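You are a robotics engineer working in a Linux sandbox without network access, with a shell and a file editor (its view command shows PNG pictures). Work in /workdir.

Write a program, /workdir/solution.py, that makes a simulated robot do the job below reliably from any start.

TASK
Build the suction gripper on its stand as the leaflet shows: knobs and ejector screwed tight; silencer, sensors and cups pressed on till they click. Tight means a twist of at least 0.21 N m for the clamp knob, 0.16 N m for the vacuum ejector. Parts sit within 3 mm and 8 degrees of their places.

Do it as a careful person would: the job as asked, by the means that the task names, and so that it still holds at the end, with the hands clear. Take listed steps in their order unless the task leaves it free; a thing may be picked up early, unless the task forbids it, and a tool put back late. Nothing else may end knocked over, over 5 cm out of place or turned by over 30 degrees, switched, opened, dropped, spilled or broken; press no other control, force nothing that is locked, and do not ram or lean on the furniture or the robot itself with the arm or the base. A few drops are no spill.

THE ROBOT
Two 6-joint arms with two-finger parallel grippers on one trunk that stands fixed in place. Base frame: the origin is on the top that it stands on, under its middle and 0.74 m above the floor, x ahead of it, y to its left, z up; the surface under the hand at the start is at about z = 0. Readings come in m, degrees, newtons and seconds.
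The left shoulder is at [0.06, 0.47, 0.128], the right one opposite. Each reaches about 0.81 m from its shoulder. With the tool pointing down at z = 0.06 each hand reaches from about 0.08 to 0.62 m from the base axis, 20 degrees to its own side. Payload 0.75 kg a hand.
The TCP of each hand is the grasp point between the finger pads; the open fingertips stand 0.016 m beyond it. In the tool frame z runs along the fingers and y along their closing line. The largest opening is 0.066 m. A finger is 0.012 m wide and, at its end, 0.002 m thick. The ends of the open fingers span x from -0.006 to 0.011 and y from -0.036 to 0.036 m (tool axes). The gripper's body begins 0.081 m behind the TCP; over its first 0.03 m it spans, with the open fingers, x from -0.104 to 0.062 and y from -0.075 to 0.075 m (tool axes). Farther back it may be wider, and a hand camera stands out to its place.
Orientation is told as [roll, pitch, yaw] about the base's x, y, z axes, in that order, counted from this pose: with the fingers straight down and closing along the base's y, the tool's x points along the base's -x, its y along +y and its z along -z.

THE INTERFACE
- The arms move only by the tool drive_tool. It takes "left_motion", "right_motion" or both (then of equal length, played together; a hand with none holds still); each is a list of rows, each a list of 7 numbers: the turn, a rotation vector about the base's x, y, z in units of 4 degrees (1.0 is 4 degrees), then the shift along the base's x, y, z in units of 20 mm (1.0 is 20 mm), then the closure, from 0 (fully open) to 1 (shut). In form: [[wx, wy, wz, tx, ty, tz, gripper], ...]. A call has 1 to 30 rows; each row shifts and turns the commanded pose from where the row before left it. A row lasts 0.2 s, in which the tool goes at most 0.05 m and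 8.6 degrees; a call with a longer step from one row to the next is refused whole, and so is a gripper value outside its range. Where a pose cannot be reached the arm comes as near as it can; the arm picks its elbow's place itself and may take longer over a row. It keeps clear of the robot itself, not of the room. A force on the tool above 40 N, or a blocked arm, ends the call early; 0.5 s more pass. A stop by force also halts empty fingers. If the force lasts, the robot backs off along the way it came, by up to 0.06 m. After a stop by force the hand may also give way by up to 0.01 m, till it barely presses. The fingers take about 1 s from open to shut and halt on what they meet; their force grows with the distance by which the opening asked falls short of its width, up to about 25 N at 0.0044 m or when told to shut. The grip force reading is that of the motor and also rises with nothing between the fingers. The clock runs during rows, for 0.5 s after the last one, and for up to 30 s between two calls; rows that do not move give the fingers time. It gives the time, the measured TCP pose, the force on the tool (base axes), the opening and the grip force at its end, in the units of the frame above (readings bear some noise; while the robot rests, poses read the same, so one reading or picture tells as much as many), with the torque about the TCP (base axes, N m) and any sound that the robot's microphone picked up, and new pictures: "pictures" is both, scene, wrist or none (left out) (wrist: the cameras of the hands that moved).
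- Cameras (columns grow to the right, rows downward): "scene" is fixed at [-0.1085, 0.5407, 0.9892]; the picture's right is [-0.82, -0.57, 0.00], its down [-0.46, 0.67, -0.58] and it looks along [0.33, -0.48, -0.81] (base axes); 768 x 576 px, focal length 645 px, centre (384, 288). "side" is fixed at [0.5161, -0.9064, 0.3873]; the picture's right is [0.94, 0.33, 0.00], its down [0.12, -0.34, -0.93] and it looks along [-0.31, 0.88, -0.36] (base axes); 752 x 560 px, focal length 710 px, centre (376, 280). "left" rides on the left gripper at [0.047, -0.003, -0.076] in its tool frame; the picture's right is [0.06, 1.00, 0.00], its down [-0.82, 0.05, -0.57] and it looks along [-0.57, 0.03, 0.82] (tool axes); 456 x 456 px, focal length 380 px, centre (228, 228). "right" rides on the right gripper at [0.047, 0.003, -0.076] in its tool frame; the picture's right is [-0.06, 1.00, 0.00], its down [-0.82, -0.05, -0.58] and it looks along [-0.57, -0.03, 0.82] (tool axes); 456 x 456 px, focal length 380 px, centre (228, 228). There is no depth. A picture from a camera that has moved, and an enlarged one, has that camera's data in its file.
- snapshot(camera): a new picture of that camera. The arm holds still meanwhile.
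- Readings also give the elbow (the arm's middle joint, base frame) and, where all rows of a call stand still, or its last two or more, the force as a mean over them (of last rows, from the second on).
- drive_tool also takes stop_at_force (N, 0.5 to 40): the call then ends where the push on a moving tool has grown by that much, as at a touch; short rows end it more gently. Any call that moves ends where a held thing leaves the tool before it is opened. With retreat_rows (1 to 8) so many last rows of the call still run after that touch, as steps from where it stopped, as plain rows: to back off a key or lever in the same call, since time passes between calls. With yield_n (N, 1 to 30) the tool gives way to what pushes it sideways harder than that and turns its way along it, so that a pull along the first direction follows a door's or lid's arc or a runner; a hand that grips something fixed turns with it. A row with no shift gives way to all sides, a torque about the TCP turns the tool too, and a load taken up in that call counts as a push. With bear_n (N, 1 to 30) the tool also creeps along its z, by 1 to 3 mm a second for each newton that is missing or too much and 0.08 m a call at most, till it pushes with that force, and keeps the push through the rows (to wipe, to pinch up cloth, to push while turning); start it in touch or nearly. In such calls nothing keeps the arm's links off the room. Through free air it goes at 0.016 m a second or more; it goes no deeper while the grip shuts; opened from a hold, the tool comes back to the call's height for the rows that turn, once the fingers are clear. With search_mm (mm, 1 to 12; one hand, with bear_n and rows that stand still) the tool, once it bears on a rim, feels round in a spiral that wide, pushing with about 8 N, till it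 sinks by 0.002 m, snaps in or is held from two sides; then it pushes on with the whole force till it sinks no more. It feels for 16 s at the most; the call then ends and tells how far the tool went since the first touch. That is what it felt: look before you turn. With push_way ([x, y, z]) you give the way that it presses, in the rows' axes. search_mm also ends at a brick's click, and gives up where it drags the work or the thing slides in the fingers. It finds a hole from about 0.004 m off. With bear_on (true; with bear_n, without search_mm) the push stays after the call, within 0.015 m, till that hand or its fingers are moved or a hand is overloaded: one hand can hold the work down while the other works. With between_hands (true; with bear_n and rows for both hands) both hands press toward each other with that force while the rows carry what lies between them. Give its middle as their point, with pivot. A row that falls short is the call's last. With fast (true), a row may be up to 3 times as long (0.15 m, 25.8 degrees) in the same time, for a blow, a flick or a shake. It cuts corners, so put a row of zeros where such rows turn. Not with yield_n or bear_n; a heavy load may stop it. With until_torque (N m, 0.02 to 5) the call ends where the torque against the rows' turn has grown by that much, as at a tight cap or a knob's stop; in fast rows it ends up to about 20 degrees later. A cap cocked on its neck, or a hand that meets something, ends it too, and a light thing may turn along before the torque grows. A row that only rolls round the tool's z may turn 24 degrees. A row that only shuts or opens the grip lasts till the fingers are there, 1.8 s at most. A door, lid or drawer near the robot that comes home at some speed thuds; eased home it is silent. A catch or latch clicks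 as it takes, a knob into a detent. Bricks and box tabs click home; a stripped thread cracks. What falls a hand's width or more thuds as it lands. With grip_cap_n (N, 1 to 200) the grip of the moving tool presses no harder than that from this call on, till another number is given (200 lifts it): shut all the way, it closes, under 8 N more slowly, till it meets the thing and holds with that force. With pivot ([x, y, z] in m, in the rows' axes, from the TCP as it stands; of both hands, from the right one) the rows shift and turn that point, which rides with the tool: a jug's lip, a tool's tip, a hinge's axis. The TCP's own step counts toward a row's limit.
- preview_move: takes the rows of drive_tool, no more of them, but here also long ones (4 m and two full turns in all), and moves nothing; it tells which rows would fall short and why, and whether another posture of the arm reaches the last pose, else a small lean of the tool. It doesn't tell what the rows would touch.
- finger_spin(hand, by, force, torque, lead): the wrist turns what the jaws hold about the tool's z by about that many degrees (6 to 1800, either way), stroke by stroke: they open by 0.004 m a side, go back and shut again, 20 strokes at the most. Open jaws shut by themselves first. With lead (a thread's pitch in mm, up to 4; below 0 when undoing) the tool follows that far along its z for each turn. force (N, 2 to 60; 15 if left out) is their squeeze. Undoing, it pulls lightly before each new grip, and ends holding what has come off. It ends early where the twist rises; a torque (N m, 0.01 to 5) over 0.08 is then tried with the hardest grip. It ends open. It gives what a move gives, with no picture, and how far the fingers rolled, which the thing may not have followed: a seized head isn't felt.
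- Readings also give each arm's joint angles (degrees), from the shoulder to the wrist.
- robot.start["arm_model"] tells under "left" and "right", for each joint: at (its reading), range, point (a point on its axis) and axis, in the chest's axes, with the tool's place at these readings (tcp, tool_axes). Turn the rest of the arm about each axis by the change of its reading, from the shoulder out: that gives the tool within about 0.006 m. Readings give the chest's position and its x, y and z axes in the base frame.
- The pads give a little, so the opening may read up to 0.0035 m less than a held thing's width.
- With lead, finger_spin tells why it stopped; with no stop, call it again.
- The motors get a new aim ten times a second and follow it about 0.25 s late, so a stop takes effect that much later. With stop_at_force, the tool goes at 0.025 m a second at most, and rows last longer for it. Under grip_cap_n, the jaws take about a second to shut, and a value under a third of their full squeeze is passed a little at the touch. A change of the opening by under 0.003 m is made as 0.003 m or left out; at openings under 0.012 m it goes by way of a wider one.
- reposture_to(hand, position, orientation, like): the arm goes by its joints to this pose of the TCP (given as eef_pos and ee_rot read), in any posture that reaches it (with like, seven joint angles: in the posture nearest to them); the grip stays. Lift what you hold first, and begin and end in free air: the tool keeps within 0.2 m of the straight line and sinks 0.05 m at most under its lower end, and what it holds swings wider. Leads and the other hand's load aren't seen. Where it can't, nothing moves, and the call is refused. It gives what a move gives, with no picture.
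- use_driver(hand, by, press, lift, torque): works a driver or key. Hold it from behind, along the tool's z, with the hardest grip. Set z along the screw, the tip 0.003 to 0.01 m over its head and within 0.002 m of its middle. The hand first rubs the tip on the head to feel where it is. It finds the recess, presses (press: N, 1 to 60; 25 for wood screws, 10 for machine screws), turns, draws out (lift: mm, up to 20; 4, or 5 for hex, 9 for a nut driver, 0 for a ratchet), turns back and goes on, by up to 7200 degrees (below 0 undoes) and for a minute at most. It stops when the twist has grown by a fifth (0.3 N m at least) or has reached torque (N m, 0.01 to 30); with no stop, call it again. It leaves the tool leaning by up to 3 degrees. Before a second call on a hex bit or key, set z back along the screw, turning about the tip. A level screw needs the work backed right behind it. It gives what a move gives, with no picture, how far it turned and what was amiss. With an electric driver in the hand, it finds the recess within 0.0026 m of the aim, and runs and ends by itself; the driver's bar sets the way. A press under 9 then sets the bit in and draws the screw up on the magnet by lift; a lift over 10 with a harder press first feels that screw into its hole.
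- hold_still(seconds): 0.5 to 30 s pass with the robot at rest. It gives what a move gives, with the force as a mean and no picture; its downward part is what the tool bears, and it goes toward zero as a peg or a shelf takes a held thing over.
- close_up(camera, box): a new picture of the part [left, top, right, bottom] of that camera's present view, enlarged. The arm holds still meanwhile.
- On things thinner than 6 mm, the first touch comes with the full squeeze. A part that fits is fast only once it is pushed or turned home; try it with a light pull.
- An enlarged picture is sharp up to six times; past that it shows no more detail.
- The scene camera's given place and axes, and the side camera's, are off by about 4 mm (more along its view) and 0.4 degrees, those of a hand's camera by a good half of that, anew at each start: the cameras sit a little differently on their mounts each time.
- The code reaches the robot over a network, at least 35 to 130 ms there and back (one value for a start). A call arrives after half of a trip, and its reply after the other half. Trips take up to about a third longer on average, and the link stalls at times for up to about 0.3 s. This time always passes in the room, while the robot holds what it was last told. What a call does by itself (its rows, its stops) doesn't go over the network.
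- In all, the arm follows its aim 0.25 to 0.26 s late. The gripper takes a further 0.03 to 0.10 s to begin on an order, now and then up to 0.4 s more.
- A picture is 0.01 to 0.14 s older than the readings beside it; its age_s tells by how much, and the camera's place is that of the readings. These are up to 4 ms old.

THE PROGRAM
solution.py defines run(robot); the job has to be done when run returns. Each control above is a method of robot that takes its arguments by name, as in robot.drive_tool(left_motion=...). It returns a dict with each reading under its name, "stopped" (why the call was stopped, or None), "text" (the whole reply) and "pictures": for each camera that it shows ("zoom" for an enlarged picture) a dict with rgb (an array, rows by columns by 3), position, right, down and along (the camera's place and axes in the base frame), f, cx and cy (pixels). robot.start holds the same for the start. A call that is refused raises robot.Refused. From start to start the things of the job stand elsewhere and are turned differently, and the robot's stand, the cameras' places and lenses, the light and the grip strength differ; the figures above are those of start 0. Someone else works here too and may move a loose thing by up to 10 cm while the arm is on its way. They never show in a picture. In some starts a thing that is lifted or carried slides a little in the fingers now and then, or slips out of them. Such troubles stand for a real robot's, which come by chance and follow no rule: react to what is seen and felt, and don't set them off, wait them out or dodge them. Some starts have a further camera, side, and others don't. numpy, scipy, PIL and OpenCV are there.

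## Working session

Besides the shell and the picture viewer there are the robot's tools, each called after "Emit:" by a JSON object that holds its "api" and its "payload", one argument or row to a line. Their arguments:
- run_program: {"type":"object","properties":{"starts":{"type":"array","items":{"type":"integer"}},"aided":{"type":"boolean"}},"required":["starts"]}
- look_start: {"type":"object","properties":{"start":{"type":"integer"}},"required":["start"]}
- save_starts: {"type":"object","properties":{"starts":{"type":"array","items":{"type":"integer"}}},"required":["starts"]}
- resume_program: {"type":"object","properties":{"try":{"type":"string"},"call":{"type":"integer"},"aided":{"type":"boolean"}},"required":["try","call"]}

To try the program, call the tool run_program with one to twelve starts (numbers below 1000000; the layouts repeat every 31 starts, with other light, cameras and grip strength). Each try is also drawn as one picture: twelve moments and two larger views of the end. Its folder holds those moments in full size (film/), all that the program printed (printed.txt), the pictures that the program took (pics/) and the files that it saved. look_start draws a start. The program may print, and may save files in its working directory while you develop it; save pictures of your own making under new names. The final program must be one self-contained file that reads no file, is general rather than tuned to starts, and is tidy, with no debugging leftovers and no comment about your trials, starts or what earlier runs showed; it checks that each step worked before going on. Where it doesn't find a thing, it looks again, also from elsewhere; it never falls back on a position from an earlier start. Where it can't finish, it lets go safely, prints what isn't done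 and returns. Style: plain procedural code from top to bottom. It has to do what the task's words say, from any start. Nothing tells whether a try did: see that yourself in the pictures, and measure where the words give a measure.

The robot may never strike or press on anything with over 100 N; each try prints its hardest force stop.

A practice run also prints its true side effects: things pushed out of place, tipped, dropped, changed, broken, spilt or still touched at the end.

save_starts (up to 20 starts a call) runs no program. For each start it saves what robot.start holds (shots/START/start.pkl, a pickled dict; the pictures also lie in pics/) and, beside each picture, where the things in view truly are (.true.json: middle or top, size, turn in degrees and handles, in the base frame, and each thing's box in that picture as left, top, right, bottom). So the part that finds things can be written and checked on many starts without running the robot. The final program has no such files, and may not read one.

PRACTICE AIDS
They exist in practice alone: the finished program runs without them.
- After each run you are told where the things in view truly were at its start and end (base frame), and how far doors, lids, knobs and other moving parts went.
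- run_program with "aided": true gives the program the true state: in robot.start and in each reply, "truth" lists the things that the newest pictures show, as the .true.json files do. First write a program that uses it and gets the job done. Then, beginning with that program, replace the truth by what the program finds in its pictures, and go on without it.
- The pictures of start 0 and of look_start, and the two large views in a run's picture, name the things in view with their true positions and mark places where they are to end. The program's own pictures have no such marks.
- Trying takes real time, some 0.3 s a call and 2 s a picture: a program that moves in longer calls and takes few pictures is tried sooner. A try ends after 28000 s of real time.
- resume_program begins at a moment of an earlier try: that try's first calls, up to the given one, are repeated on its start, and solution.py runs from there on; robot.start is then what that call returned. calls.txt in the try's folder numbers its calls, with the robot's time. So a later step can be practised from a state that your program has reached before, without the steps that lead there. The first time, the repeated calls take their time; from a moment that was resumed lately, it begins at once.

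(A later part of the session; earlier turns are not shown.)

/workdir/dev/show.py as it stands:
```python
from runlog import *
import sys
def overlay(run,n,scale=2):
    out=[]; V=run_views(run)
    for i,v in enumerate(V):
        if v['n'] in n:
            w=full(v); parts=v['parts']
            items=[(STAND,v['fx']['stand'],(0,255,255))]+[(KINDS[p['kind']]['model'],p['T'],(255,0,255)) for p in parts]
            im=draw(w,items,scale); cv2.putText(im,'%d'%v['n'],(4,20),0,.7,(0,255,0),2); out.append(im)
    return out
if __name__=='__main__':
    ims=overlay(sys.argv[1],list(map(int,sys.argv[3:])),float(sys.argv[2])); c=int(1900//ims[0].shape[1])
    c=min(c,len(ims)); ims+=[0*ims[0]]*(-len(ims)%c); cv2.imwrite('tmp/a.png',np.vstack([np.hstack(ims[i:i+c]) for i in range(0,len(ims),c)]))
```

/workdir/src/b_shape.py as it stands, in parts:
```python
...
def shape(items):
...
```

```bash
cd /workdir && awk '$1>=575 && $1<=618' runs/018_start6/notes.txt | grep -v -E "checkpoint" | cut -c1-150 | head -44; echo;  awk '$1>=396 && $1<=453' runs/018_start12/notes.txt | grep -v -E "checkpoint" | cut -c1-150 | head -60
```

```text
 575 1168.5 feel sensor agree 0.871 shift [0.05, 0.08, 0.04] turn [0.0, -0.02, 0.01]
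 575 1168.5 seat 0.812 92 [0.27, -0.38, 0.0] [0.04, -0.01, -0.05]
 576 1169.6 at 3.5 [0.09, -0.61, 13.7] 0.348
 577 1170.5 lower 8.0 [0.64, 0.31, 10.49] [-1.1, -1.9, 4.4]
 578 1171.7 lower 4.0 [0.67, 0.15, 10.15] [-1.7, 5.7, 14.7]
 580 1171.7 feel sensor agree 0.764 shift [0.0, 0.0, -0.0] turn [-0.11, 0.01, -0.11]
 580 1171.7 seat 0.867 80 [0.0, 0.25, 0.03] [0.01, 0.01, 0.01]
 580 1171.7 seen 0.618 10.117 0.797
 583 1173.8 feel sensor agree 0.919 shift [-0.01, -0.01, 0.01] turn [0.0, -0.02, 0.0]
 583 1173.8 seat 0.769 136 [0.02, -0.0, 0.31] [-0.08, -0.07, 0.02]
 586 1176.3 feel sensor agree 0.868 shift [0.02, 0.01, -0.02] turn [-0.01, 0.02, -0.01]
 586 1176.3 seat 0.698 67 [-0.18, -0.03, 0.01] [0.01, -0.03, -0.02]
 587 1177.5 at 3.5 [-0.15, -0.91, 13.3] 0.345
 588 1178.2 at 2.0 [-0.16, -1.02, 13.1] 0.345
 589 1179.0 at 1.5 [-0.01, -0.02, 12.54] 0.232
 590 1179.9 lower 8.0 [0.09, 1.01, 11.16] [-1.0, 8.6, 11.0]
 591 1185.6 STOPPED drive_tool stopped in row 2 (right hand): it sank and bears again, or is held from two sides; the commanded pose is now the measur
 593 1185.6 feel sensor agree 0.413 shift [2.63, -0.02, 2.13] turn [0.08, 15.77, 0.04]
 593 1185.6 seat 0.628 165 [-0.07, -0.04, -0.09] [0.03, 0.06, -0.09]
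 593 1185.6 seen 15.219 3.653 16.353
 596 1192.6 feel sensor agree 0.412 shift [-0.55, -0.1, 0.73] turn [-0.22, 0.01, -0.18]
 596 1192.6 seat 0.725 131 [0.06, -0.84, -0.17] [-0.0, -0.02, 0.13]
 599 1195.1 feel sensor agree 0.419 shift [0.55, 0.28, 0.16] turn [-0.36, 9.55, -0.01]
 599 1195.1 seat 0.711 172 [-0.11, -0.18, -0.24] [-0.02, -0.07, -0.02]
 600 1196.2 at 3.5 [-0.96, 1.04, 15.84] 0.181
 601 1197.1 at 2.0 [-0.96, 0.09, 10.38] 0.18
 602 1197.9 at 1.5 [-1.46, -0.79, 11.8] 0.217
 603 1198.7 at 1.5 [0.92, 0.28, 17.29] 0.255
 604 1200.0 lower 8.0 [0.64, 0.49, 12.1] [2.3, 3.1, 2.0]
 605 1201.2 lower 4.0 [0.84, 0.56, 6.68] [-1.5, -3.0, -0.5]
 606 1202.3 lower 0.0 [1.05, 0.17, 2.65] [1.0, 1.0, 2.2]
 608 1202.3 feel sensor agree 0.403 shift [0.09, 0.01, -0.33] turn [-0.05, -0.04, -0.01]
 608 1202.3 seat 0.746 178 [-0.1, 0.17, -0.14] [-0.02, -0.05, -0.01]
 608 1202.3 seen 1.198 2.895 0.603
 611 1205.3 measure sensor 0.182 0.0 [0.1, 0.01, -2.72] [-1.29, -0.74, -0.0]
 613 1207.3 measure sensor 0.161 0.0 [-0.21, 1.22, -3.12] [2.15, -1.26, -0.0]
 615 1213.6 measure sensor 0.161 0.214 [0.54, -0.63, -4.02] [-0.12, 3.26, -0.0]
 615 1213.6 GONE
 618 1219.9 TROUBLE no hand can take the sensor
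 618 1219.9 FAILED t call last):
 618 1219.9 === STEP 11 spring cpu 185.627 MB 124
 618 1219.9 plan spring right 0 0.009 1.12 False

 396  541.5 at 1.5 [-0.44, -0.75, 8.64] 0.318
 397  542.5 at 1.5 [-0.05, -0.71, 10.64] 0.044
 398  543.3 lower 8.0 [0.55, -0.02, 10.43] [0.2, 1.5, -0.5]
 399  544.5 lower 4.0 [0.86, 0.99, 10.3] [-1.3, 2.8, 8.2]
 400  545.9 lower 0.0 [1.02, 1.02, 10.22] [-1.8, 1.0, 15.2]
 402  545.9 feel sensor agree 0.775 shift [0.03, 0.01, -0.03] turn [-0.26, -0.03, -0.26]
 402  545.9 seat 0.842 130 [-0.1, -0.15, 0.07] [-0.1, 0.02, -0.08]
 402  545.9 seen 1.326 10.23 0.807
 405  548.1 feel sensor agree 0.929 shift [0.07, -0.01, -0.07] turn [-0.02, -0.03, -0.02]
 405  548.1 seat 0.77 156 [-0.22, 0.35, 0.32] [-0.07, -0.06, 0.13]
 408  550.9 feel sensor agree 0.881 shift [-0.12, 0.02, 0.12] turn [-0.02, 0.0, -0.01]
 408  550.9 seat 0.797 108 [-0.07, -0.04, 0.25] [-0.09, 0.04, -0.07]
 409  551.9 at 3.5 [0.71, -1.27, 12.25] 0.405
 410  552.6 at 2.0 [-0.19, -1.34, 11.63] 0.391
 411  553.6 at 1.5 [-0.09, -0.22, 11.41] 0.191
 412  554.6 lower 8.0 [-0.03, 0.86, 10.67] [-0.1, -1.2, 1.3]
 413  555.8 lower 4.0 [0.4, 0.12, 9.15] [0.1, 0.6, 7.8]
 414  557.2 lower 0.0 [1.0, 0.66, 8.99] [-4.2, -2.4, 15.7]
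 415  561.0 STOPPED drive_tool stopped in row 2 (right hand): it sank and bears again, or is held from two sides; the commanded pose is now the measur
 417  561.0 feel sensor agree 0.458 shift [2.59, -0.16, 1.87] turn [-0.05, 15.0, -0.06]
 417  561.0 seat 0.696 184 [0.26, -0.05, 0.01] [-0.07, 0.07, -0.06]
 417  561.0 seen 14.165 2.827 15.677
 420  568.4 feel sensor agree 0.41 shift [-0.34, 0.0, 0.45] turn [-0.18, 0.01, -0.1]
 420  568.4 seat 0.687 148 [-0.05, -1.02, -0.09] [0.04, -0.0, 0.16]
 423  570.9 feel sensor agree 0.763 shift [-0.05, 0.38, 0.39] turn [-1.01, 0.45, -0.36]
 423  570.9 seat 0.706 181 [-0.06, 0.13, -0.18] [0.01, -0.09, -0.03]
 424  571.9 at 3.5 [1.55, -0.61, 14.98] 0.363
 425  572.7 at 2.0 [0.65, 0.79, 13.6] 0.35
 426  573.5 at 1.5 [-1.03, 0.3, 11.49] 0.256
 427  574.4 at 1.5 [-1.9, -0.44, 11.86] 0.549
 428  575.3 lower 8.0 [-0.88, -0.17, 9.43] [3.9, 3.3, 6.1]
 429  576.3 lower 4.0 [-0.84, 0.12, 9.33] [0.7, 0.5, 13.3]
 430  590.0 STOPPED drive_tool stopped in row 2 (right hand): it sank and bears again, or is held from two sides; the commanded pose is now the measur
 432  590.0 feel sensor agree 0.731 shift [1.48, 0.49, 0.41] turn [-1.17, 8.87, -0.23]
 432  590.0 seat 0.727 193 [-0.07, 0.09, -0.44] [-0.02, -0.12, 0.01]
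 432  590.0 seen 4.335 0.176 9.203
 435  594.7 feel sensor agree 0.718 shift [-0.14, -0.0, 0.15] turn [-0.57, -0.59, -0.22]
 435  594.7 seat 0.8 159 [0.03, 0.04, -0.06] [-0.02, 0.0, -0.15]
 438  597.7 feel sensor agree 0.72 shift [-0.21, 0.04, 0.58] turn [-0.02, 0.0, 0.02]
 438  597.7 seat 0.786 162 [0.25, 0.08, -0.02] [-0.01, 0.05, 0.02]
 439  598.7 at 3.5 [-2.68, -0.75, 11.64] 0.718
 440  599.5 at 2.0 [-0.83, 0.07, 11.13] 0.282
 441  600.2 at 1.5 [0.43, -0.05, 10.91] 0.226
 442  601.0 lower 8.0 [0.43, -0.25, 5.61] [4.5, 8.5, 0.8]
 443  601.8 lower 4.0 [0.78, 0.42, 5.07] [4.2, 8.3, 1.8]
 444  602.8 lower 0.0 [0.82, -0.23, 3.87] [2.5, 4.7, 0.9]
 446  602.8 feel sensor agree 0.705 shift [-0.08, 0.1, 0.27] turn [-0.02, -0.01, 0.06]
 446  602.8 seat 0.763 150 [0.06, 0.28, -0.06] [0.03, 0.11, -0.02]
 446  602.8 seen 0.842 3.62 0.118
 449  605.8 measure sensor 0.198 0.0 [-0.4, 2.6, -1.57] [-0.05, -0.1, -0.0]
 451  609.0 measure sensor 0.061 0.0 [-0.31, -0.16, -2.59] [-0.34, -0.75, 0.0]
 453  614.8 measure sensor 0.167 0.0 [-0.16, -0.95, 2.47] [1.07, -0.23, 0.0]
 453  614.8 GONE
```

```bash
cd /workdir && python3 dev/show.py runs/018_start6 1.3 574 575 579 580 && cp tmp/a.png tmp/b.png && python3 dev/show.py runs/018_start12 1.3 401 402 407 408 && python3 -c "
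import cv2,numpy as np
a=cv2.imread('tmp/b.png');b=cv2.imread('tmp/a.png');print(a.shape,b.shape)
f=lambda x:np.hstack([x[:592,592:1184+1],x[592:,:592]][:1]+[x[593:593+592,:593]])
cv2.imwrite('tmp/a.png',np.vstack([a[:593],b[:593]]) if a.shape[1]==b.shape[1] else a)"
```

```text
(1186, 1779, 3) (1186, 1779, 3)
```

View /workdir/tmp/a.png

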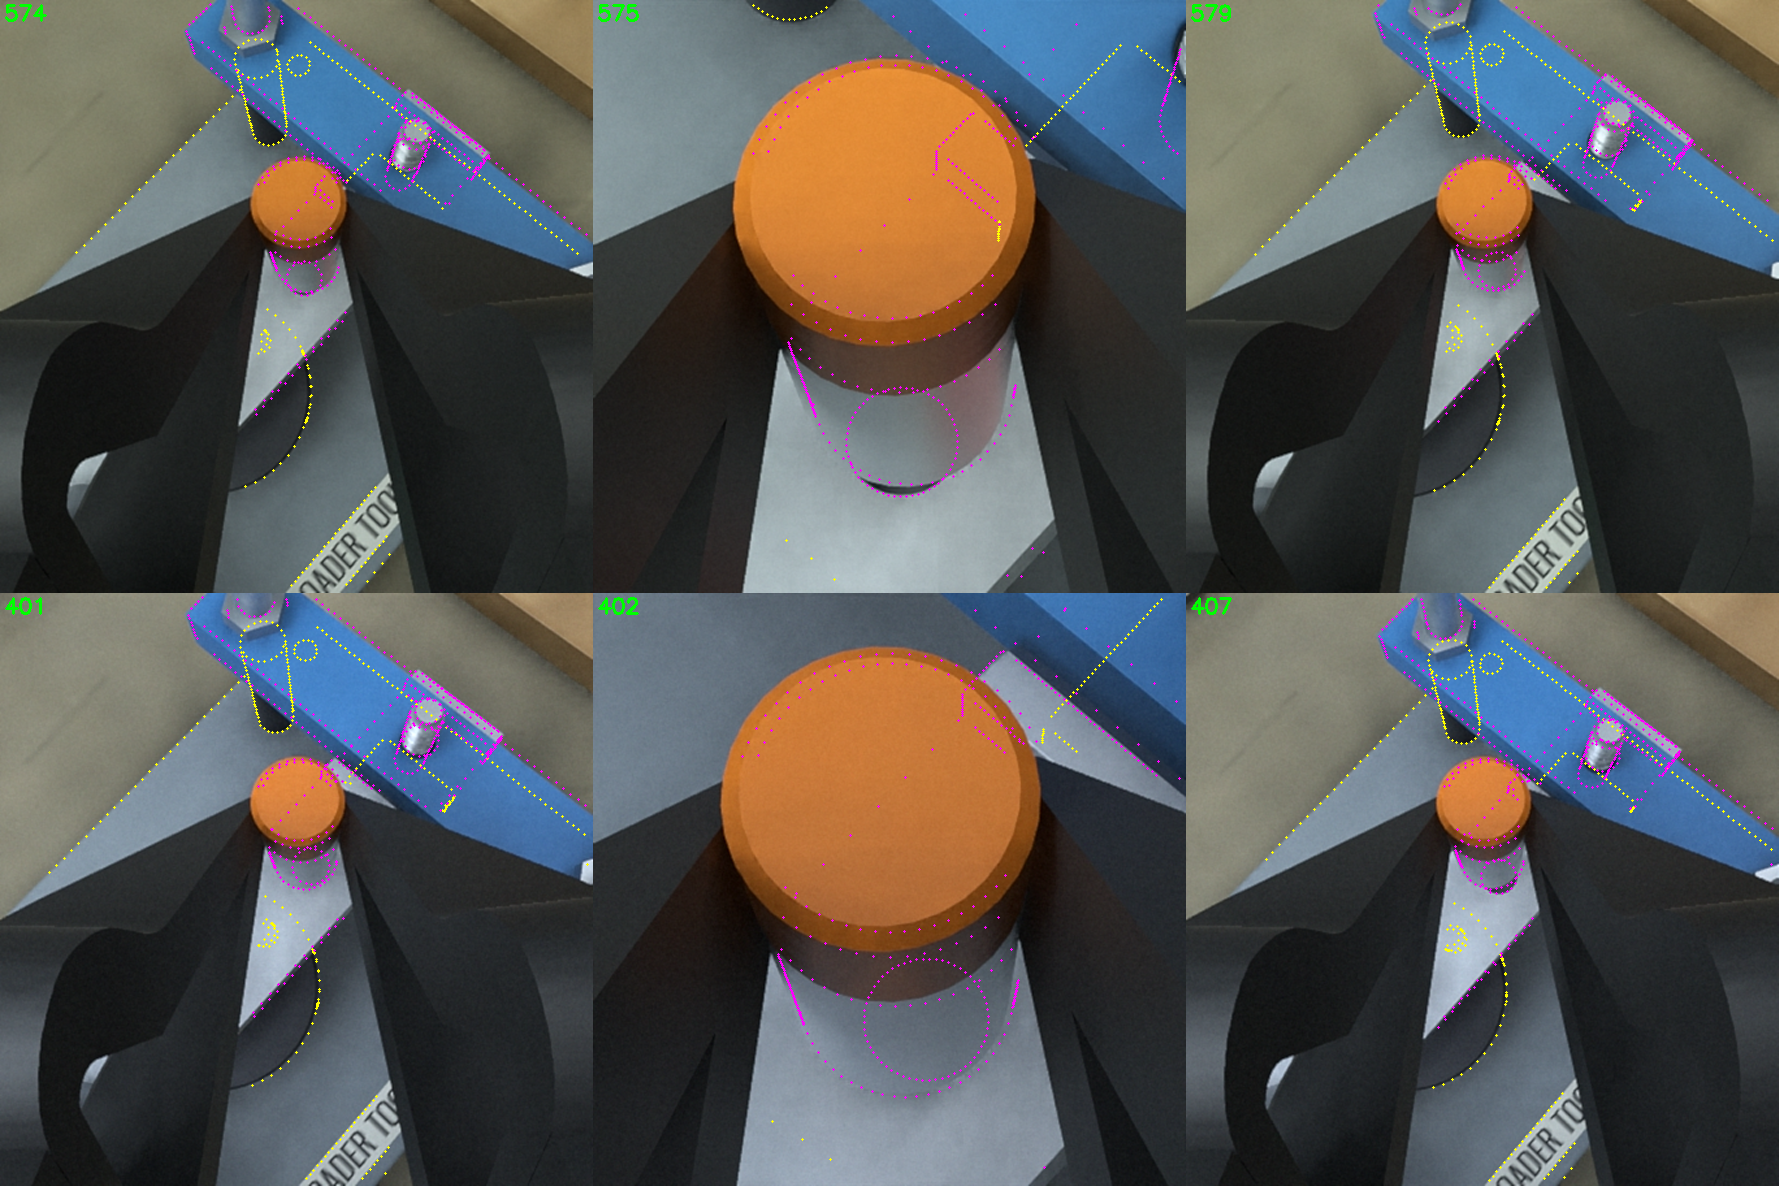

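```bash
cd /workdir && awk '$1>=555 && $1<=575' runs/018_start6/notes.txt | grep -E "plan|feel|gripped" | cut -c1-150; for k in 4 6 8 12; do echo "--- $k"; awk '/=== STEP/{s=$5} (s==7||s==8) && /plan .*False|lower|seen/' runs/018_start$k/notes.txt | awk '/plan/{p=$0;next} {if(p)print p; p=""; print}' | cut -c1-100 | head -24; done
```

```text
 556 1140.8 plan sensor right -110 0.005 14.12 [0.143, 0.037, 0.008]
 558 1144.9 plan sensor right 45 0.005 2.96 False
 568 1155.8 gripped 14.8 30.6 [0.47, -1.45, -0.59]
 569 1157.1 feel sensor agree 0.822 shift [0.08, -0.04, -0.33] turn [0.18, 0.13, 0.17]
 572 1165.8 feel sensor agree 0.916 shift [-0.81, -0.06, 0.22] turn [-0.12, -0.22, -0.13]
 575 1168.5 feel sensor agree 0.871 shift [0.05, 0.08, 0.04] turn [0.0, -0.02, 0.01]
--- 4
 141  276.1 plan sensor right 60 0.005 4.38 False
 158  307.4 lower 8.0 [1.66, -0.6, 10.58] [-0.4, 0.9, 2.3]
 159  308.6 lower 4.0 [-0.5, 0.61, 5.35] [0.6, 0.6, 2.7]
 160  309.7 lower 0.0 [-0.23, 0.17, 1.3] [-0.7, 1.7, 3.3]
 162  309.7 seen 0.64 1.322 0.276
 296  473.1 plan sensor left 52 0.005 2.71 False
 319  509.3 lower 8.0 [1.26, -1.14, 9.97] [-1.8, 0.8, 3.7]
 320  510.4 lower 4.0 [-0.73, -0.92, 4.73] [0.8, -2.0, 2.3]
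 321  511.5 lower 0.0 [-0.7, -0.55, 1.13] [-0.2, -2.3, 2.0]
 323  511.5 seen 0.908 1.129 0.164
--- 6
 202  421.9 plan sensor right 60 0.005 3.4 False
 220  444.6 lower 8.0 [0.13, -0.14, 6.73] [4.1, 4.9, 1.0]
 221  445.4 lower 4.0 [0.05, 0.0, 5.1] [2.9, 3.7, 2.2]
 222  446.3 lower 0.0 [0.22, 0.0, 2.37] [2.9, 2.7, 2.2]
 224  446.3 seen 0.441 2.485 0.477
 558 1144.9 plan sensor right 45 0.005 2.96 False
 577 1170.5 lower 8.0 [0.64, 0.31, 10.49] [-1.1, -1.9, 4.4]
 578 1171.7 lower 4.0 [0.67, 0.15, 10.15] [-1.7, 5.7, 14.7]
 580 1171.7 seen 0.618 10.117 0.797
 590 1179.9 lower 8.0 [0.09, 1.01, 11.16] [-1.0, 8.6, 11.0]
 593 1185.6 seen 15.219 3.653 16.353
 604 1200.0 lower 8.0 [0.64, 0.49, 12.1] [2.3, 3.1, 2.0]
 605 1201.2 lower 4.0 [0.84, 0.56, 6.68] [-1.5, -3.0, -0.5]
 606 1202.3 lower 0.0 [1.05, 0.17, 2.65] [1.0, 1.0, 2.2]
 608 1202.3 seen 1.198 2.895 0.603
--- 8
 138  258.6 plan sensor right 52 0.005 4.51 False
 156  286.1 lower 8.0 [0.48, 0.26, 10.34] [-0.6, 0.8, 3.0]
 157  287.2 lower 4.0 [-0.11, 0.84, 4.65] [-0.1, 2.7, 2.2]
 158  288.2 lower 0.0 [-0.12, 0.57, 1.39] [-0.8, 1.4, 2.9]
 160  288.2 seen 0.41 1.71 0.193
 300  492.8 plan sensor right 60 0.005 3.11 False
 323  521.3 lower 8.0 [0.75, 1.46, 10.25] [-0.9, -0.2, 2.4]
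 324  522.4 lower 4.0 [0.81, 1.4, 10.16] [-1.9, -2.5, 8.8]
 325  523.8 lower 0.0 [1.69, 2.02, 10.32] [-4.6, -5.4, 18.0]
 327  523.8 seen 2.12 10.78 1.328
 335  530.8 lower 8.0 [-0.09, 1.09, 9.97] [-0.4, 0.4, 2.5]
 336  532.0 lower 4.0 [0.07, 0.41, 3.01] [-0.6, 1.3, 1.6]
 337  532.9 lower 0.0 [0.42, 0.73, 1.61] [-1.7, -3.3, 4.4]
 339  532.9 seen 1.193 1.635 0.509
--- 12
 138  241.9 plan sensor right 45 0.005 2.8 False
 158  273.5 lower 8.0 [0.35, -0.47, 9.1] [1.4, 7.8, 3.2]
 159  274.5 lower 4.0 [0.47, -0.53, 9.05] [-1.3, -2.5, 5.5]
 160  275.9 lower 0.0 [0.96, 0.32, 8.94] [-2.0, 3.7, 14.6]
 162  275.9 seen 0.501 9.059 0.656
 173  285.8 lower 8.0 [0.84, 0.7, 10.0] [0.4, 1.3, 3.8]
 174  287.1 lower 4.0 [0.79, -0.1, 9.32] [-1.2, -9.6, 6.7]
 175  288.5 lower 0.0 [0.96, 0.1, 9.1] [-3.5, -9.7, 13.2]
 178  291.4 seen 0.43 0.624 0.307
 378  512.4 plan sensor right 45 0.005 2.86 False
 398  543.3 lower 8.0 [0.55, -0.02, 10.43] [0.2, 1.5, -0.5]
 399  544.5 lower 4.0 [0.86, 0.99, 10.3] [-1.3, 2.8, 8.2]
 400  545.9 lower 0.0 [1.02, 1.02, 10.22] [-1.8, 1.0, 15.2]
 402  545.9 seen 1.326 10.23 0.807
 412  554.6 lower 8.0 [-0.03, 0.86, 10.67] [-0.1, -1.2, 1.3]
 413  555.8 lower 4.0 [0.4, 0.12, 9.15] [0.1, 0.6, 7.8]
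 414  557.2 lower 0.0 [1.0, 0.66, 8.99] [-4.2, -2.4, 15.7]
 417  561.0 seen 14.165 2.827 15.677
 428  575.3 lower 8.0 [-0.88, -0.17, 9.43] [3.9, 3.3, 6.1]
 429  576.3 lower 4.0 [-0.84, 0.12, 9.33] [0.7, 0.5, 13.3]
 432  590.0 seen 4.335 0.176 9.203
 442  601.0 lower 8.0 [0.43, -0.25, 5.61] [4.5, 8.5, 0.8]
 443  601.8 lower 4.0 [0.78, 0.42, 5.07] [4.2, 8.3, 1.8]
 444  602.8 lower 0.0 [0.82, -0.23, 3.87] [2.5, 4.7, 0.9]
```

```bash
cd /workdir && wc -l src/*.py dev/*.py && ls runs | tail -30
```

```text
   127 src/a_kin.py
   108 src/b_shape.py
   161 src/c_fit.py
    51 src/d_models.py
   102 src/e_parts.py
   102 src/f_room.py
   277 src/g_move.py
   242 src/h_look.py
   272 src/i_find.py
    89 src/j_survey.py
   267 src/k_plan.py
   175 src/l_pick.py
   272 src/m_seat.py
   125 src/n_main.py
    18 dev/an2.py
     9 dev/an3.py
    24 dev/an4.py
    28 dev/an5.py
    25 dev/an6.py
    13 dev/an7.py
    31 dev/an8.py
    10 dev/cal1.py
    17 dev/cal2.py
    23 dev/cal3.py
    40 dev/cal4.py
    17 dev/cal5.py
    22 dev/cal6.py
    16 dev/col.py
     8 dev/cp.py
    26 dev/det1.py
    15 dev/det2.py
    33 dev/det3.py
    30 dev/det4.py
    28 dev/dims.py
    13 dev/drops.py
    12 dev/ex1.py
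    38 dev/exp2.py
    35 dev/exp3.py
     7 dev/exp4.py
    25 dev/exp5.py
    15 dev/exp6.py
    28 dev/exp7.py
    13 dev/exp8.py
    39 dev/exp9.py
    41 dev/exp_base.py
    27 dev/fake.py
    27 dev/fingerfit.py
    34 dev/fingerfit2.py
    39 dev/fixtures.py
     8 dev/full.py
    43 dev/hook.py
    47 dev/kinfit.py
    16 dev/lib.py
    15 dev/mont.py
    11 dev/names.py
    45 dev/parts1.py
    27 dev/parts2.py
    11 dev/parts3.py
    16 dev/parts4.py
    52 dev/plan1.py
    43 dev/runlog.py
    29 dev/seat1.py
    13 dev/show.py
    34 dev/standfit.py
    22 dev/standfit2.py
    22 dev/stats.py
    45 dev/stiff.py
     6 dev/t1.py
    28 dev/t2.py
    18 dev/t3.py
    11 dev/t4.py
    17 dev/t5.py
    11 dev/t6.py
    17 dev/t7.py
    12 dev/table.py
    16 dev/track.py
     7 dev/txt.py
    14 dev/util.py
  3852 total
007_start27
007_start3
008_start0
008_start11
008_start4
009_start0
009_start4
010_start4
011_start4
012_start1
012_start2
012_start3
012_start4
013_start0
013_start1
014_start12
015_start12
016_start0
016_start21
016_start24
016_start4
017_start0
018_start0
018_start1
018_start10
018_start12
018_start2
018_start4
018_start6
018_start8
```

```bash
cd /workdir && cat src/a_kin.py src/b_shape.py src/c_fit.py
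```

```text
import time
import numpy as np
import cv2
from scipy.spatial.transform import Rotation

DEG = np.pi / 180
MM = 0.001
EX, EY, EZ = np.eye(3)
SIDES = ("left", "right")
PAIR = (1, -1)

S = {}    # all that the program knows about the robot and the room


# ---------------------------------------------------------------- poses (4 x 4 matrices, metres)

def unit(v):
    return v / max(np.linalg.norm(v), 1e-12)


def turn(rotvec):
    return cv2.Rodrigues(np.asarray(rotvec, float))[0]


def rotvec(R):
    return Rotation.from_matrix(R[:3, :3]).as_rotvec()


def rot_y(a):
    c, s = np.cos(a), np.sin(a)
    return np.array([[c, 0, s], [0, 1, 0], [-s, 0, c]])


def rot_z(a):
    c, s = np.cos(a), np.sin(a)
    return np.array([[c, -s, 0], [s, c, 0], [0, 0, 1]])


def pose(p=(0, 0, 0), R=None):
    T = np.eye(4)
    T[:3, 3] = p
    if R is not None:
        T[:3, :3] = R
    return T


def inv(T):
    return pose(-T[:3, :3].T @ T[:3, 3], T[:3, :3].T)


def apply(T, P):
    return np.asarray(P, float) @ T[:3, :3].T + T[:3, 3]


def shifted(T, d):
    return pose(T[:3, 3] + d, T[:3, :3])


def wrap(a):
    return (a + np.pi) % (2 * np.pi) - np.pi


def angle(a, b):
    return float(np.arccos(np.clip(unit(a) @ unit(b), -1, 1)))


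def alike_poses(A, B, shift, swing):
    return np.linalg.norm(A[:3, 3] - B[:3, 3]) < shift and np.trace(A[:3, :3].T @ B[:3, :3]) > 1 + 2 * np.cos(swing)


def between(A, B, s):
    return pose(A[:3, 3] + s * (B[:3, 3] - A[:3, 3]), turn(s * rotvec(B[:3, :3] @ A[:3, :3].T)) @ A[:3, :3])


DOWN = np.diag([-1.0, 1.0, -1.0])

# ---------------------------------------------------------------- arm kinematics

SHOULDER = {"left": np.array([0.06, 0.47, 0.128]), "right": np.array([0.06, -0.47, 0.128])}
UPPER, FORE, HAND, CRANK = 0.30594, 0.3, 0.1998, np.arctan(0.2)
Q_LOW = np.array([-175, -104, 2, -175, -105, -175]) * DEG
Q_HIGH = np.array([175, 70, 167, 175, 126, 175]) * DEG


def arm_points(q):
    """Elbow and wrist centre, from the shoulder."""
    out = np.array([np.cos(q[0]), np.sin(q[0]), 0])
    elbow = UPPER * (np.sin(q[1] + CRANK) * out + np.cos(q[1] + CRANK) * EZ)
    return elbow, elbow + FORE * (np.sin(q[1] + q[2]) * out + np.cos(q[1] + q[2]) * EZ)


def arm_pose(q):
    R = rot_z(q[0]) @ rot_y(q[1] + q[2]) @ rot_z(q[3]) @ rot_y(q[4]) @ rot_z(q[5])
    return pose(arm_points(q)[1] + HAND * R[:, 2], R)


def arm_angles(T):
    """Joint angles for a tool pose given from the shoulder (elbow up, wrist bent down), or None beyond reach."""
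    w = T[:3, 3] - HAND * T[:3, 2]
    r, d = np.hypot(w[0], w[1]), np.linalg.norm(w)
    if not 0.05 < d < UPPER + FORE + 0.002:
        return None
    upper = np.arctan2(r, w[2]) - np.arccos(min(1.0, (UPPER ** 2 + d * d - FORE ** 2) / (2 * UPPER * d)))
    fore = np.arctan2(r - UPPER * np.sin(upper), w[2] - UPPER * np.cos(upper))
    waist = np.arctan2(w[1], w[0])
    W = (rot_z(waist) @ rot_y(fore)).T @ T[:3, :3]
    return np.array([waist, upper - CRANK, fore - upper + CRANK, np.arctan2(W[1, 2], W[0, 2]),
                     np.arccos(np.clip(W[2, 2], -1, 1)), np.arctan2(W[2, 1], -W[2, 0])])


def forward(side, q):
    """The true tool pose at true joint angles."""
    return S["base"][side] @ arm_pose(q)


def inverse(side, T):
    return arm_angles(inv(S["base"][side]) @ T)


def read_pose(reply, side):
    R = Rotation.from_euler("xyz", reply[side + "_ee_rot"], degrees=True).as_matrix()
    return pose(reply[side + "_eef_pos"], R @ DOWN)


def read_angles(side, T):
    """The motors' angles behind a tool pose as the robot tells it."""
    return arm_angles(shifted(T, -SHOULDER[side]))

# ---------------------------------------------------------------- shapes (given in mm)

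CIRCLE = np.c_[np.cos(np.arange(16) * np.pi / 8), np.sin(np.arange(16) * np.pi / 8), np.zeros(16)]


def lathe(colour, profile, x=0, y=0):
    """A turned body: (z, radius) corners from the bottom up."""
    out = [("ring", x, y, z, r) for z, r in profile if r > 0]
    return out + [("cone", x, y, a[0], b[0], a[1], b[1], colour)
                  for a, b in zip(profile, profile[1:]) if b[0] > a[0]]


def rod(colour, z0, z1, r, x=0, y=0):
    return lathe(colour, [(z0, r), (z1, r)], x, y)


def loop(corners):
    return [("line", *a, *b) for a, b in zip(corners, corners[1:] + corners[:1])]


def star(z, r, swell=1.04):
    """A closed line with six lobes round the axis."""
    return loop([((r + swell * np.cos(6 * a)) * np.cos(a), (r + swell * np.cos(6 * a)) * np.sin(a), z)
                 for a in np.arange(0, 360, 10) * DEG])


def oblong(z, hx, hy, x=0, y=0):
    return loop([(x - hx, y - hy, z), (x + hx, y - hy, z), (x + hx, y + hy, z), (x - hx, y + hy, z)])


def block(colour, z0, z1, hx, hy, x=0, y=0):
    posts = [("line", x + a, y + b, z0, x + a, y + b, z1) for a in (-hx, hx) for b in (-hy, hy)]
    return [("box", x, y, z0, z1, hx, hy, colour)] + oblong(z0, hx, hy, x, y) + oblong(z1, hx, hy, x, y) + posts


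def shape(items):
    model = {}
    for kind, n in (("cone", 6), ("box", 6), ("ring", 4), ("line", 6)):
        model[kind] = np.array([i[1:n + 1] for i in items if i[0] == kind], float).reshape(-1, n) * MM
    model["colour"] = [i[7] for kind in ("cone", "box") for i in items if i[0] == kind]
    circle, square = CIRCLE[:, :2], np.sign(CIRCLE[:, :2] + 1e-3)
    model["hulls"] = np.array([np.vstack([np.c_[(x, y) + circle * r, np.full(16, z)] for z, r in ((z0, r0), (z1, r1))])
                               for x, y, z0, z1, r0, r1 in model["cone"]]
                              + [np.vstack([np.c_[(x, y) + square * (hx, hy), np.full(16, z)] for z in (z0, z1)])
                                 for x, y, z0, z1, hx, hy in model["box"]]).reshape(-1, 32, 3)
    corners = np.vstack([model["hulls"].reshape(-1, 3), model["line"].reshape(-1, 3)])
    model["middle"] = (corners.min(0) + corners.max(0)) / 2
    model["radius"] = np.linalg.norm(corners - model["middle"], axis=1).max()
    return model


def spread(lengths, step, least):
    """Sample evenly along several edges: each sample's edge and its fraction along it."""
    n = np.clip(np.ceil(lengths / step - 0.013), least, 60).astype(int)
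    edge = np.repeat(np.arange(len(n)), n)
    return edge, (np.arange(n.sum()) - np.repeat(np.cumsum(n) - n, n) + 0.5) / n[edge]


def outline(model, eye, step):
    """Points and tangents on all edges and contours of a shape, as seen from the eye."""
    x, y, z0, z1, r0, r1 = model["cone"].T
    dx, dy = eye[0] - x, eye[1] - y
    graze = (r0 + (r1 - r0) * (eye[2] - z0) / (z1 - z0)) / np.maximum(np.hypot(dx, dy), 1e-9)
    lines = [model["line"]]
    for sign in (1, -1):
        a = np.arctan2(dy, dx) + sign * np.arccos(np.clip(graze, -1, 1))
        c, s = np.cos(a), np.sin(a)
        lines.append(np.c_[x + r0 * c, y + r0 * s, z0, x + r1 * c, y + r1 * s, z1][abs(graze) < 0.98])
    lines = np.vstack(lines)
    span = lines[:, 3:] - lines[:, :3]
    e, s = spread(np.linalg.norm(span, axis=1), step, 1)
    ring, a = spread(2 * np.pi * model["ring"][:, 3], step, 8)
    ring, a = model["ring"][ring], 2 * np.pi * a
    P = np.vstack([lines[e, :3] + (0.04 + 0.92 * s)[:, None] * span[e],
                   ring[:, :3] + ring[:, 3:] * np.c_[np.cos(a), np.sin(a), 0 * a]])
    T = np.vstack([span[e], np.c_[-np.sin(a), np.cos(a), 0 * a]])
    return P, T / np.linalg.norm(T, axis=1, keepdims=True)


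def slab(origin, way, low, high):
    with np.errstate(divide="ignore", invalid="ignore"):
        a, b = (low - origin) / way, (high - origin) / way
    return np.minimum(a, b), np.maximum(a, b)


def hidden(model, eye, P, grow=-0.1 * MM):
    """Which points the shape hides from the eye."""
    D = (P - eye).astype(np.float32)
    dx, dy, dz = D[:, :1], D[:, 1:2], D[:, 2:] + np.float32(1e-9)
    out = np.zeros(len(P), bool)
    if len(model["cone"]):
        x, y, z0, z1, r0, r1 = (model["cone"] - [eye[0], eye[1], eye[2], eye[2], -grow, -grow]).T.astype(np.float32)
        t0, t1 = slab(0, dz, z0 - grow / 2, z1 + grow / 2)
        t0, t1 = np.maximum(t0, 0), np.minimum(t1, 1)
        k = (r1 - r0) / (z1 - z0)
        r, dr = r0 - k * z0, k * dz
        a = dx * dx + dy * dy - dr * dr
        nearest = np.clip((dx * x + dy * y + r * dr) / np.where(abs(a) < 1e-12, 1e-12, a), t0, t1)
        inside = [(t * dx - x) ** 2 + (t * dy - y) ** 2 < (r + t * dr) ** 2 for t in (t0, t1, nearest)]
        out |= ((t0 < t1) & (inside[0] | inside[1] | inside[2])).any(1)
    if len(model["box"]):
        x, y, z0, z1, hx, hy = (model["box"] + [0, 0, -grow, grow, grow, grow]).T
        spans = slab(eye[0], dx, x - hx, x + hx), slab(eye[1], dy, y - hy, y + hy), slab(eye[2], dz, z0, z1)
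        t0 = np.maximum(np.maximum(spans[0][0], spans[1][0]), np.maximum(spans[2][0], 0))
        out |= (t0 < np.minimum(np.minimum(spans[0][1], spans[1][1]), np.minimum(spans[2][1], 1))).any(1)
    return out


# ---------------------------------------------------------------- fitting shapes to pictures

def project(view, P):
    """Pixels (as array indices) and depths of points."""
    Q = (np.atleast_2d(P) - view["T"][:3, 3]) @ view["T"][:3, :3]
    depth = np.maximum(Q[:, 2], 1e-3)
    return Q[:, :2] / depth[:, None] * view["f"] + view["c"], depth


def sight(view, px):
    """The line of sight through pixels, scaled to unit depth."""
    px = (np.atleast_2d(px) - view["c"]) / view["f"]
    return np.c_[px, np.ones(len(px))] @ view["T"][:3, :3].T


def on_level(view, px, z):
    way = sight(view, px)
    return view["T"][:3, 3] + way * ((z - view["T"][2, 3]) / np.minimum(way[:, 2], -1e-3))[:, None]


def in_sight(view, px, margin=3):
    h, w = view["free"].shape
    ok = (px[:, 0] > margin) & (px[:, 0] < w - 1 - margin) & (px[:, 1] > margin) & (px[:, 1] < h - 1 - margin)
    ok[ok] = view["free"][px[ok, 1].round().astype(int), px[ok, 0].round().astype(int)] > 0
    return ok


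def seen_edges(view, model, T, others=(), gap=5):
    """Visible edge samples of a shape at pose T, about gap pixels apart, in the shape's frame."""
    eye = apply(inv(T), view["T"][:3, 3])
    P, along = outline(model, eye, gap * np.linalg.norm(eye) / view["f"])
    keep = in_sight(view, project(view, apply(T, P))[0])
    P, along = P[keep], along[keep]
    keep = ~hidden(model, eye, P)
    for other, place in others:
        back = inv(place)
        keep[keep] = ~hidden(other, apply(back, view["T"][:3, 3]), apply(back @ T, P[keep]), 0.7 * MM)
    return P[keep], along[keep]


def edge_normals(view, T, P, along):
    px = project(view, apply(T, P))[0]
    way = project(view, apply(T, P + 1e-4 * along))[0] - px
    way /= np.maximum(np.linalg.norm(way, axis=1, keepdims=True), 1e-9)
    return px, np.c_[-way[:, 1], way[:, 0]]


def find_edges(view, px, normal, reach):
    """For each sample the likeliest picture edge along its normal: offset and strength (0 to 1)."""
    half = int(np.ceil(2.2 * reach)) + 2
    s = np.arange(-half, half + 1, dtype=np.float32)
    profile = 0
    for aside in (-1.3, 0, 1.3):
        x = px[:, :1] + aside * normal[:, 1:] + s * normal[:, :1]
        y = px[:, 1:] - aside * normal[:, :1] + s * normal[:, 1:]
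        profile = profile + cv2.remap(view["tone"], x.astype(np.float32), y.astype(np.float32), cv2.INTER_LINEAR,
                                      borderMode=cv2.BORDER_REPLICATE)
    slope = np.sqrt((((profile[:, 2:] - profile[:, :-2]) / 6) ** 2).sum(2))
    mid = slope[:, 1:-1]
    strength = np.clip((mid - view["grain"]) / (mid + 6), 0, 1) * ((mid >= slope[:, :-2]) & (mid > slope[:, 2:]))
    best = np.argmax(strength ** 2 * np.exp(-0.5 * (s[2:-2] / reach) ** 2), axis=1)
    row = np.arange(len(px))
    a, b, c = slope[row, best], slope[row, best + 1], slope[row, best + 2]
    return s[2:-2][best] + np.clip(0.5 * (a - c) / np.minimum(a - 2 * b + c, -1e-6), -0.5, 0.5), strength[row, best]


def belief(centre, shift, spin, axes=np.eye(3)):
    """How far a pose may be off: mm along and degrees about the given axes, turning about centre."""
    rows = np.zeros((6, 6))
    rows[:3, :3] = axes.T / (np.ones(3) * shift * MM)[:, None]
    rows[3:, 3:] = axes.T / (np.ones(3) * spin * DEG)[:, None]
    return np.asarray(centre, float), rows.T @ rows


def nudged(T, centre, x):
    R = turn(x[3:])
    return pose(centre + x[:3] + R @ (T[:3, 3] - centre), R @ T[:3, :3])


def fit(views, model, start, prior, others=(), reaches=(5, 3, 2, 1.2, 1.2), mean=None):
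    """Pull a shape's edges onto the pictures' edges. Gives the pose, how well it agrees (0 to 1),
    the number of samples and the information matrix."""
    centre, info = prior
    mean = start if mean is None else mean
    R = start[:3, :3] @ mean[:3, :3].T
    x = np.r_[start[:3, 3] - centre - R @ (mean[:3, 3] - centre), rotvec(R)]
    T, agree, count, H = start, 0, 0, info
    for reach in reaches:
        found = []
        for view in views:
            P, along = seen_edges(view, model, T, others)
            if len(P) > 3:
                px, normal = edge_normals(view, T, P, along)
                offset, strength = find_edges(view, px, normal, reach)
                found.append((view, P, px + offset[:, None] * normal, normal, strength))
        if not found:
            return T, 0, 0, info
        for _ in range(3):
            H, g, good = info.copy(), -info @ x, []
            for view, P, target, normal, strength in found:
                W = apply(T, P)
                px, depth = project(view, W)
                miss = ((target - px) * normal).sum(1)
                slope = np.c_[normal * view["f"], -((px - view["c"]) * normal).sum(1)] / depth[:, None]
                slope = slope @ view["T"][:3, :3].T
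                J = np.c_[slope, np.cross(W - centre - x[:3], slope)]
                weight = strength / (1 + (miss / (0.6 * reach)) ** 2) ** 2 / (0.5 + 0.5 * reach) ** 2
                H += J.T @ (J * weight[:, None])
                g += J.T @ (weight * miss)
                good.append(np.minimum(2 * strength, 1) * np.exp(-0.5 * (miss / 1.0) ** 2))
            x = x + np.linalg.solve(H, g)
            T = nudged(mean, centre, x)
        good = np.concatenate(good)
        agree, count = good.mean(), len(good)
    return T, agree, count, H


def edge_maps(view):
    """Blurred edge strength in eight directions, at half size."""
    if "maps" not in view:
        small = cv2.pyrDown(view["tone"])
        gx, gy = cv2.Sobel(small, -1, 1, 0, scale=0.125), cv2.Sobel(small, -1, 0, 1, scale=0.125)
        xx, xy, yy = (gx * gx).sum(2), (gx * gy).sum(2), (gy * gy).sum(2)
        size, angle = np.sqrt(xx + yy), 0.5 * np.arctan2(2 * xy, xx - yy)
        size = np.clip((size - view["grain"]) / (size + 8), 0, 1) * (view["free"][::2, ::2] > 0)
        view["maps"] = np.array([cv2.GaussianBlur(size * (np.cos(angle - k * np.pi / 8) ** 8 - 0.2), (0, 0), 0.8)
                                 for k in range(8)], np.float32)
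    return view["maps"]


def slide(view, model, T, radius, others=(), keep=1):
    """Shift a shape across the picture to where its edges match best: a list of (score, pose)."""
    P, along = seen_edges(view, model, T, others, gap=8)
    if len(P) < 8:
        return []
    pick = np.linspace(0, len(P) - 1, min(len(P), 260)).astype(int)
    px, normal = edge_normals(view, T, P[pick], along[pick])
    r = int(radius / 2) + 1
    maps = np.pad(edge_maps(view), ((0, 0), (r, r), (r, r)))
    score = np.zeros((2 * r + 1, 2 * r + 1), np.float32)
    way = np.round(np.arctan2(normal[:, 1], normal[:, 0]) * 8 / np.pi).astype(int) % 8
    for (u, v), k in zip(np.round(px / 2).astype(int), way):
        score += maps[k, v:v + 2 * r + 1, u:u + 2 * r + 1]
    middle = apply(T, P.mean(0))
    at, depth = project(view, middle)
    out = []
    for _ in range(keep):
        v, u = np.unravel_index(score.argmax(), score.shape)
        step = (sight(view, at + [2 * (u - r), 2 * (v - r)]) - sight(view, at))[0] * depth[0]
        out.append((score[v, u] / len(px), shifted(T, step)))
        cv2.circle(score, (int(u), int(v)), 4, -1e3, -1)
    return out


def tone_of(rgb):
    """Brightness and two colour differences, and the grain of their gradients."""
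    tone = cv2.transform(rgb.astype(np.float32), np.array([[0.3, 0.5, 0.2], [0.8, -0.8, 0], [0.4, 0.4, -0.8]]))
    tone = cv2.GaussianBlur(tone, (0, 0), 0.6)
    return tone, 0.6 * float(np.median(np.linalg.norm(tone[::3, 2::3] - tone[::3, :-2:3], axis=2))) + 0.3
```

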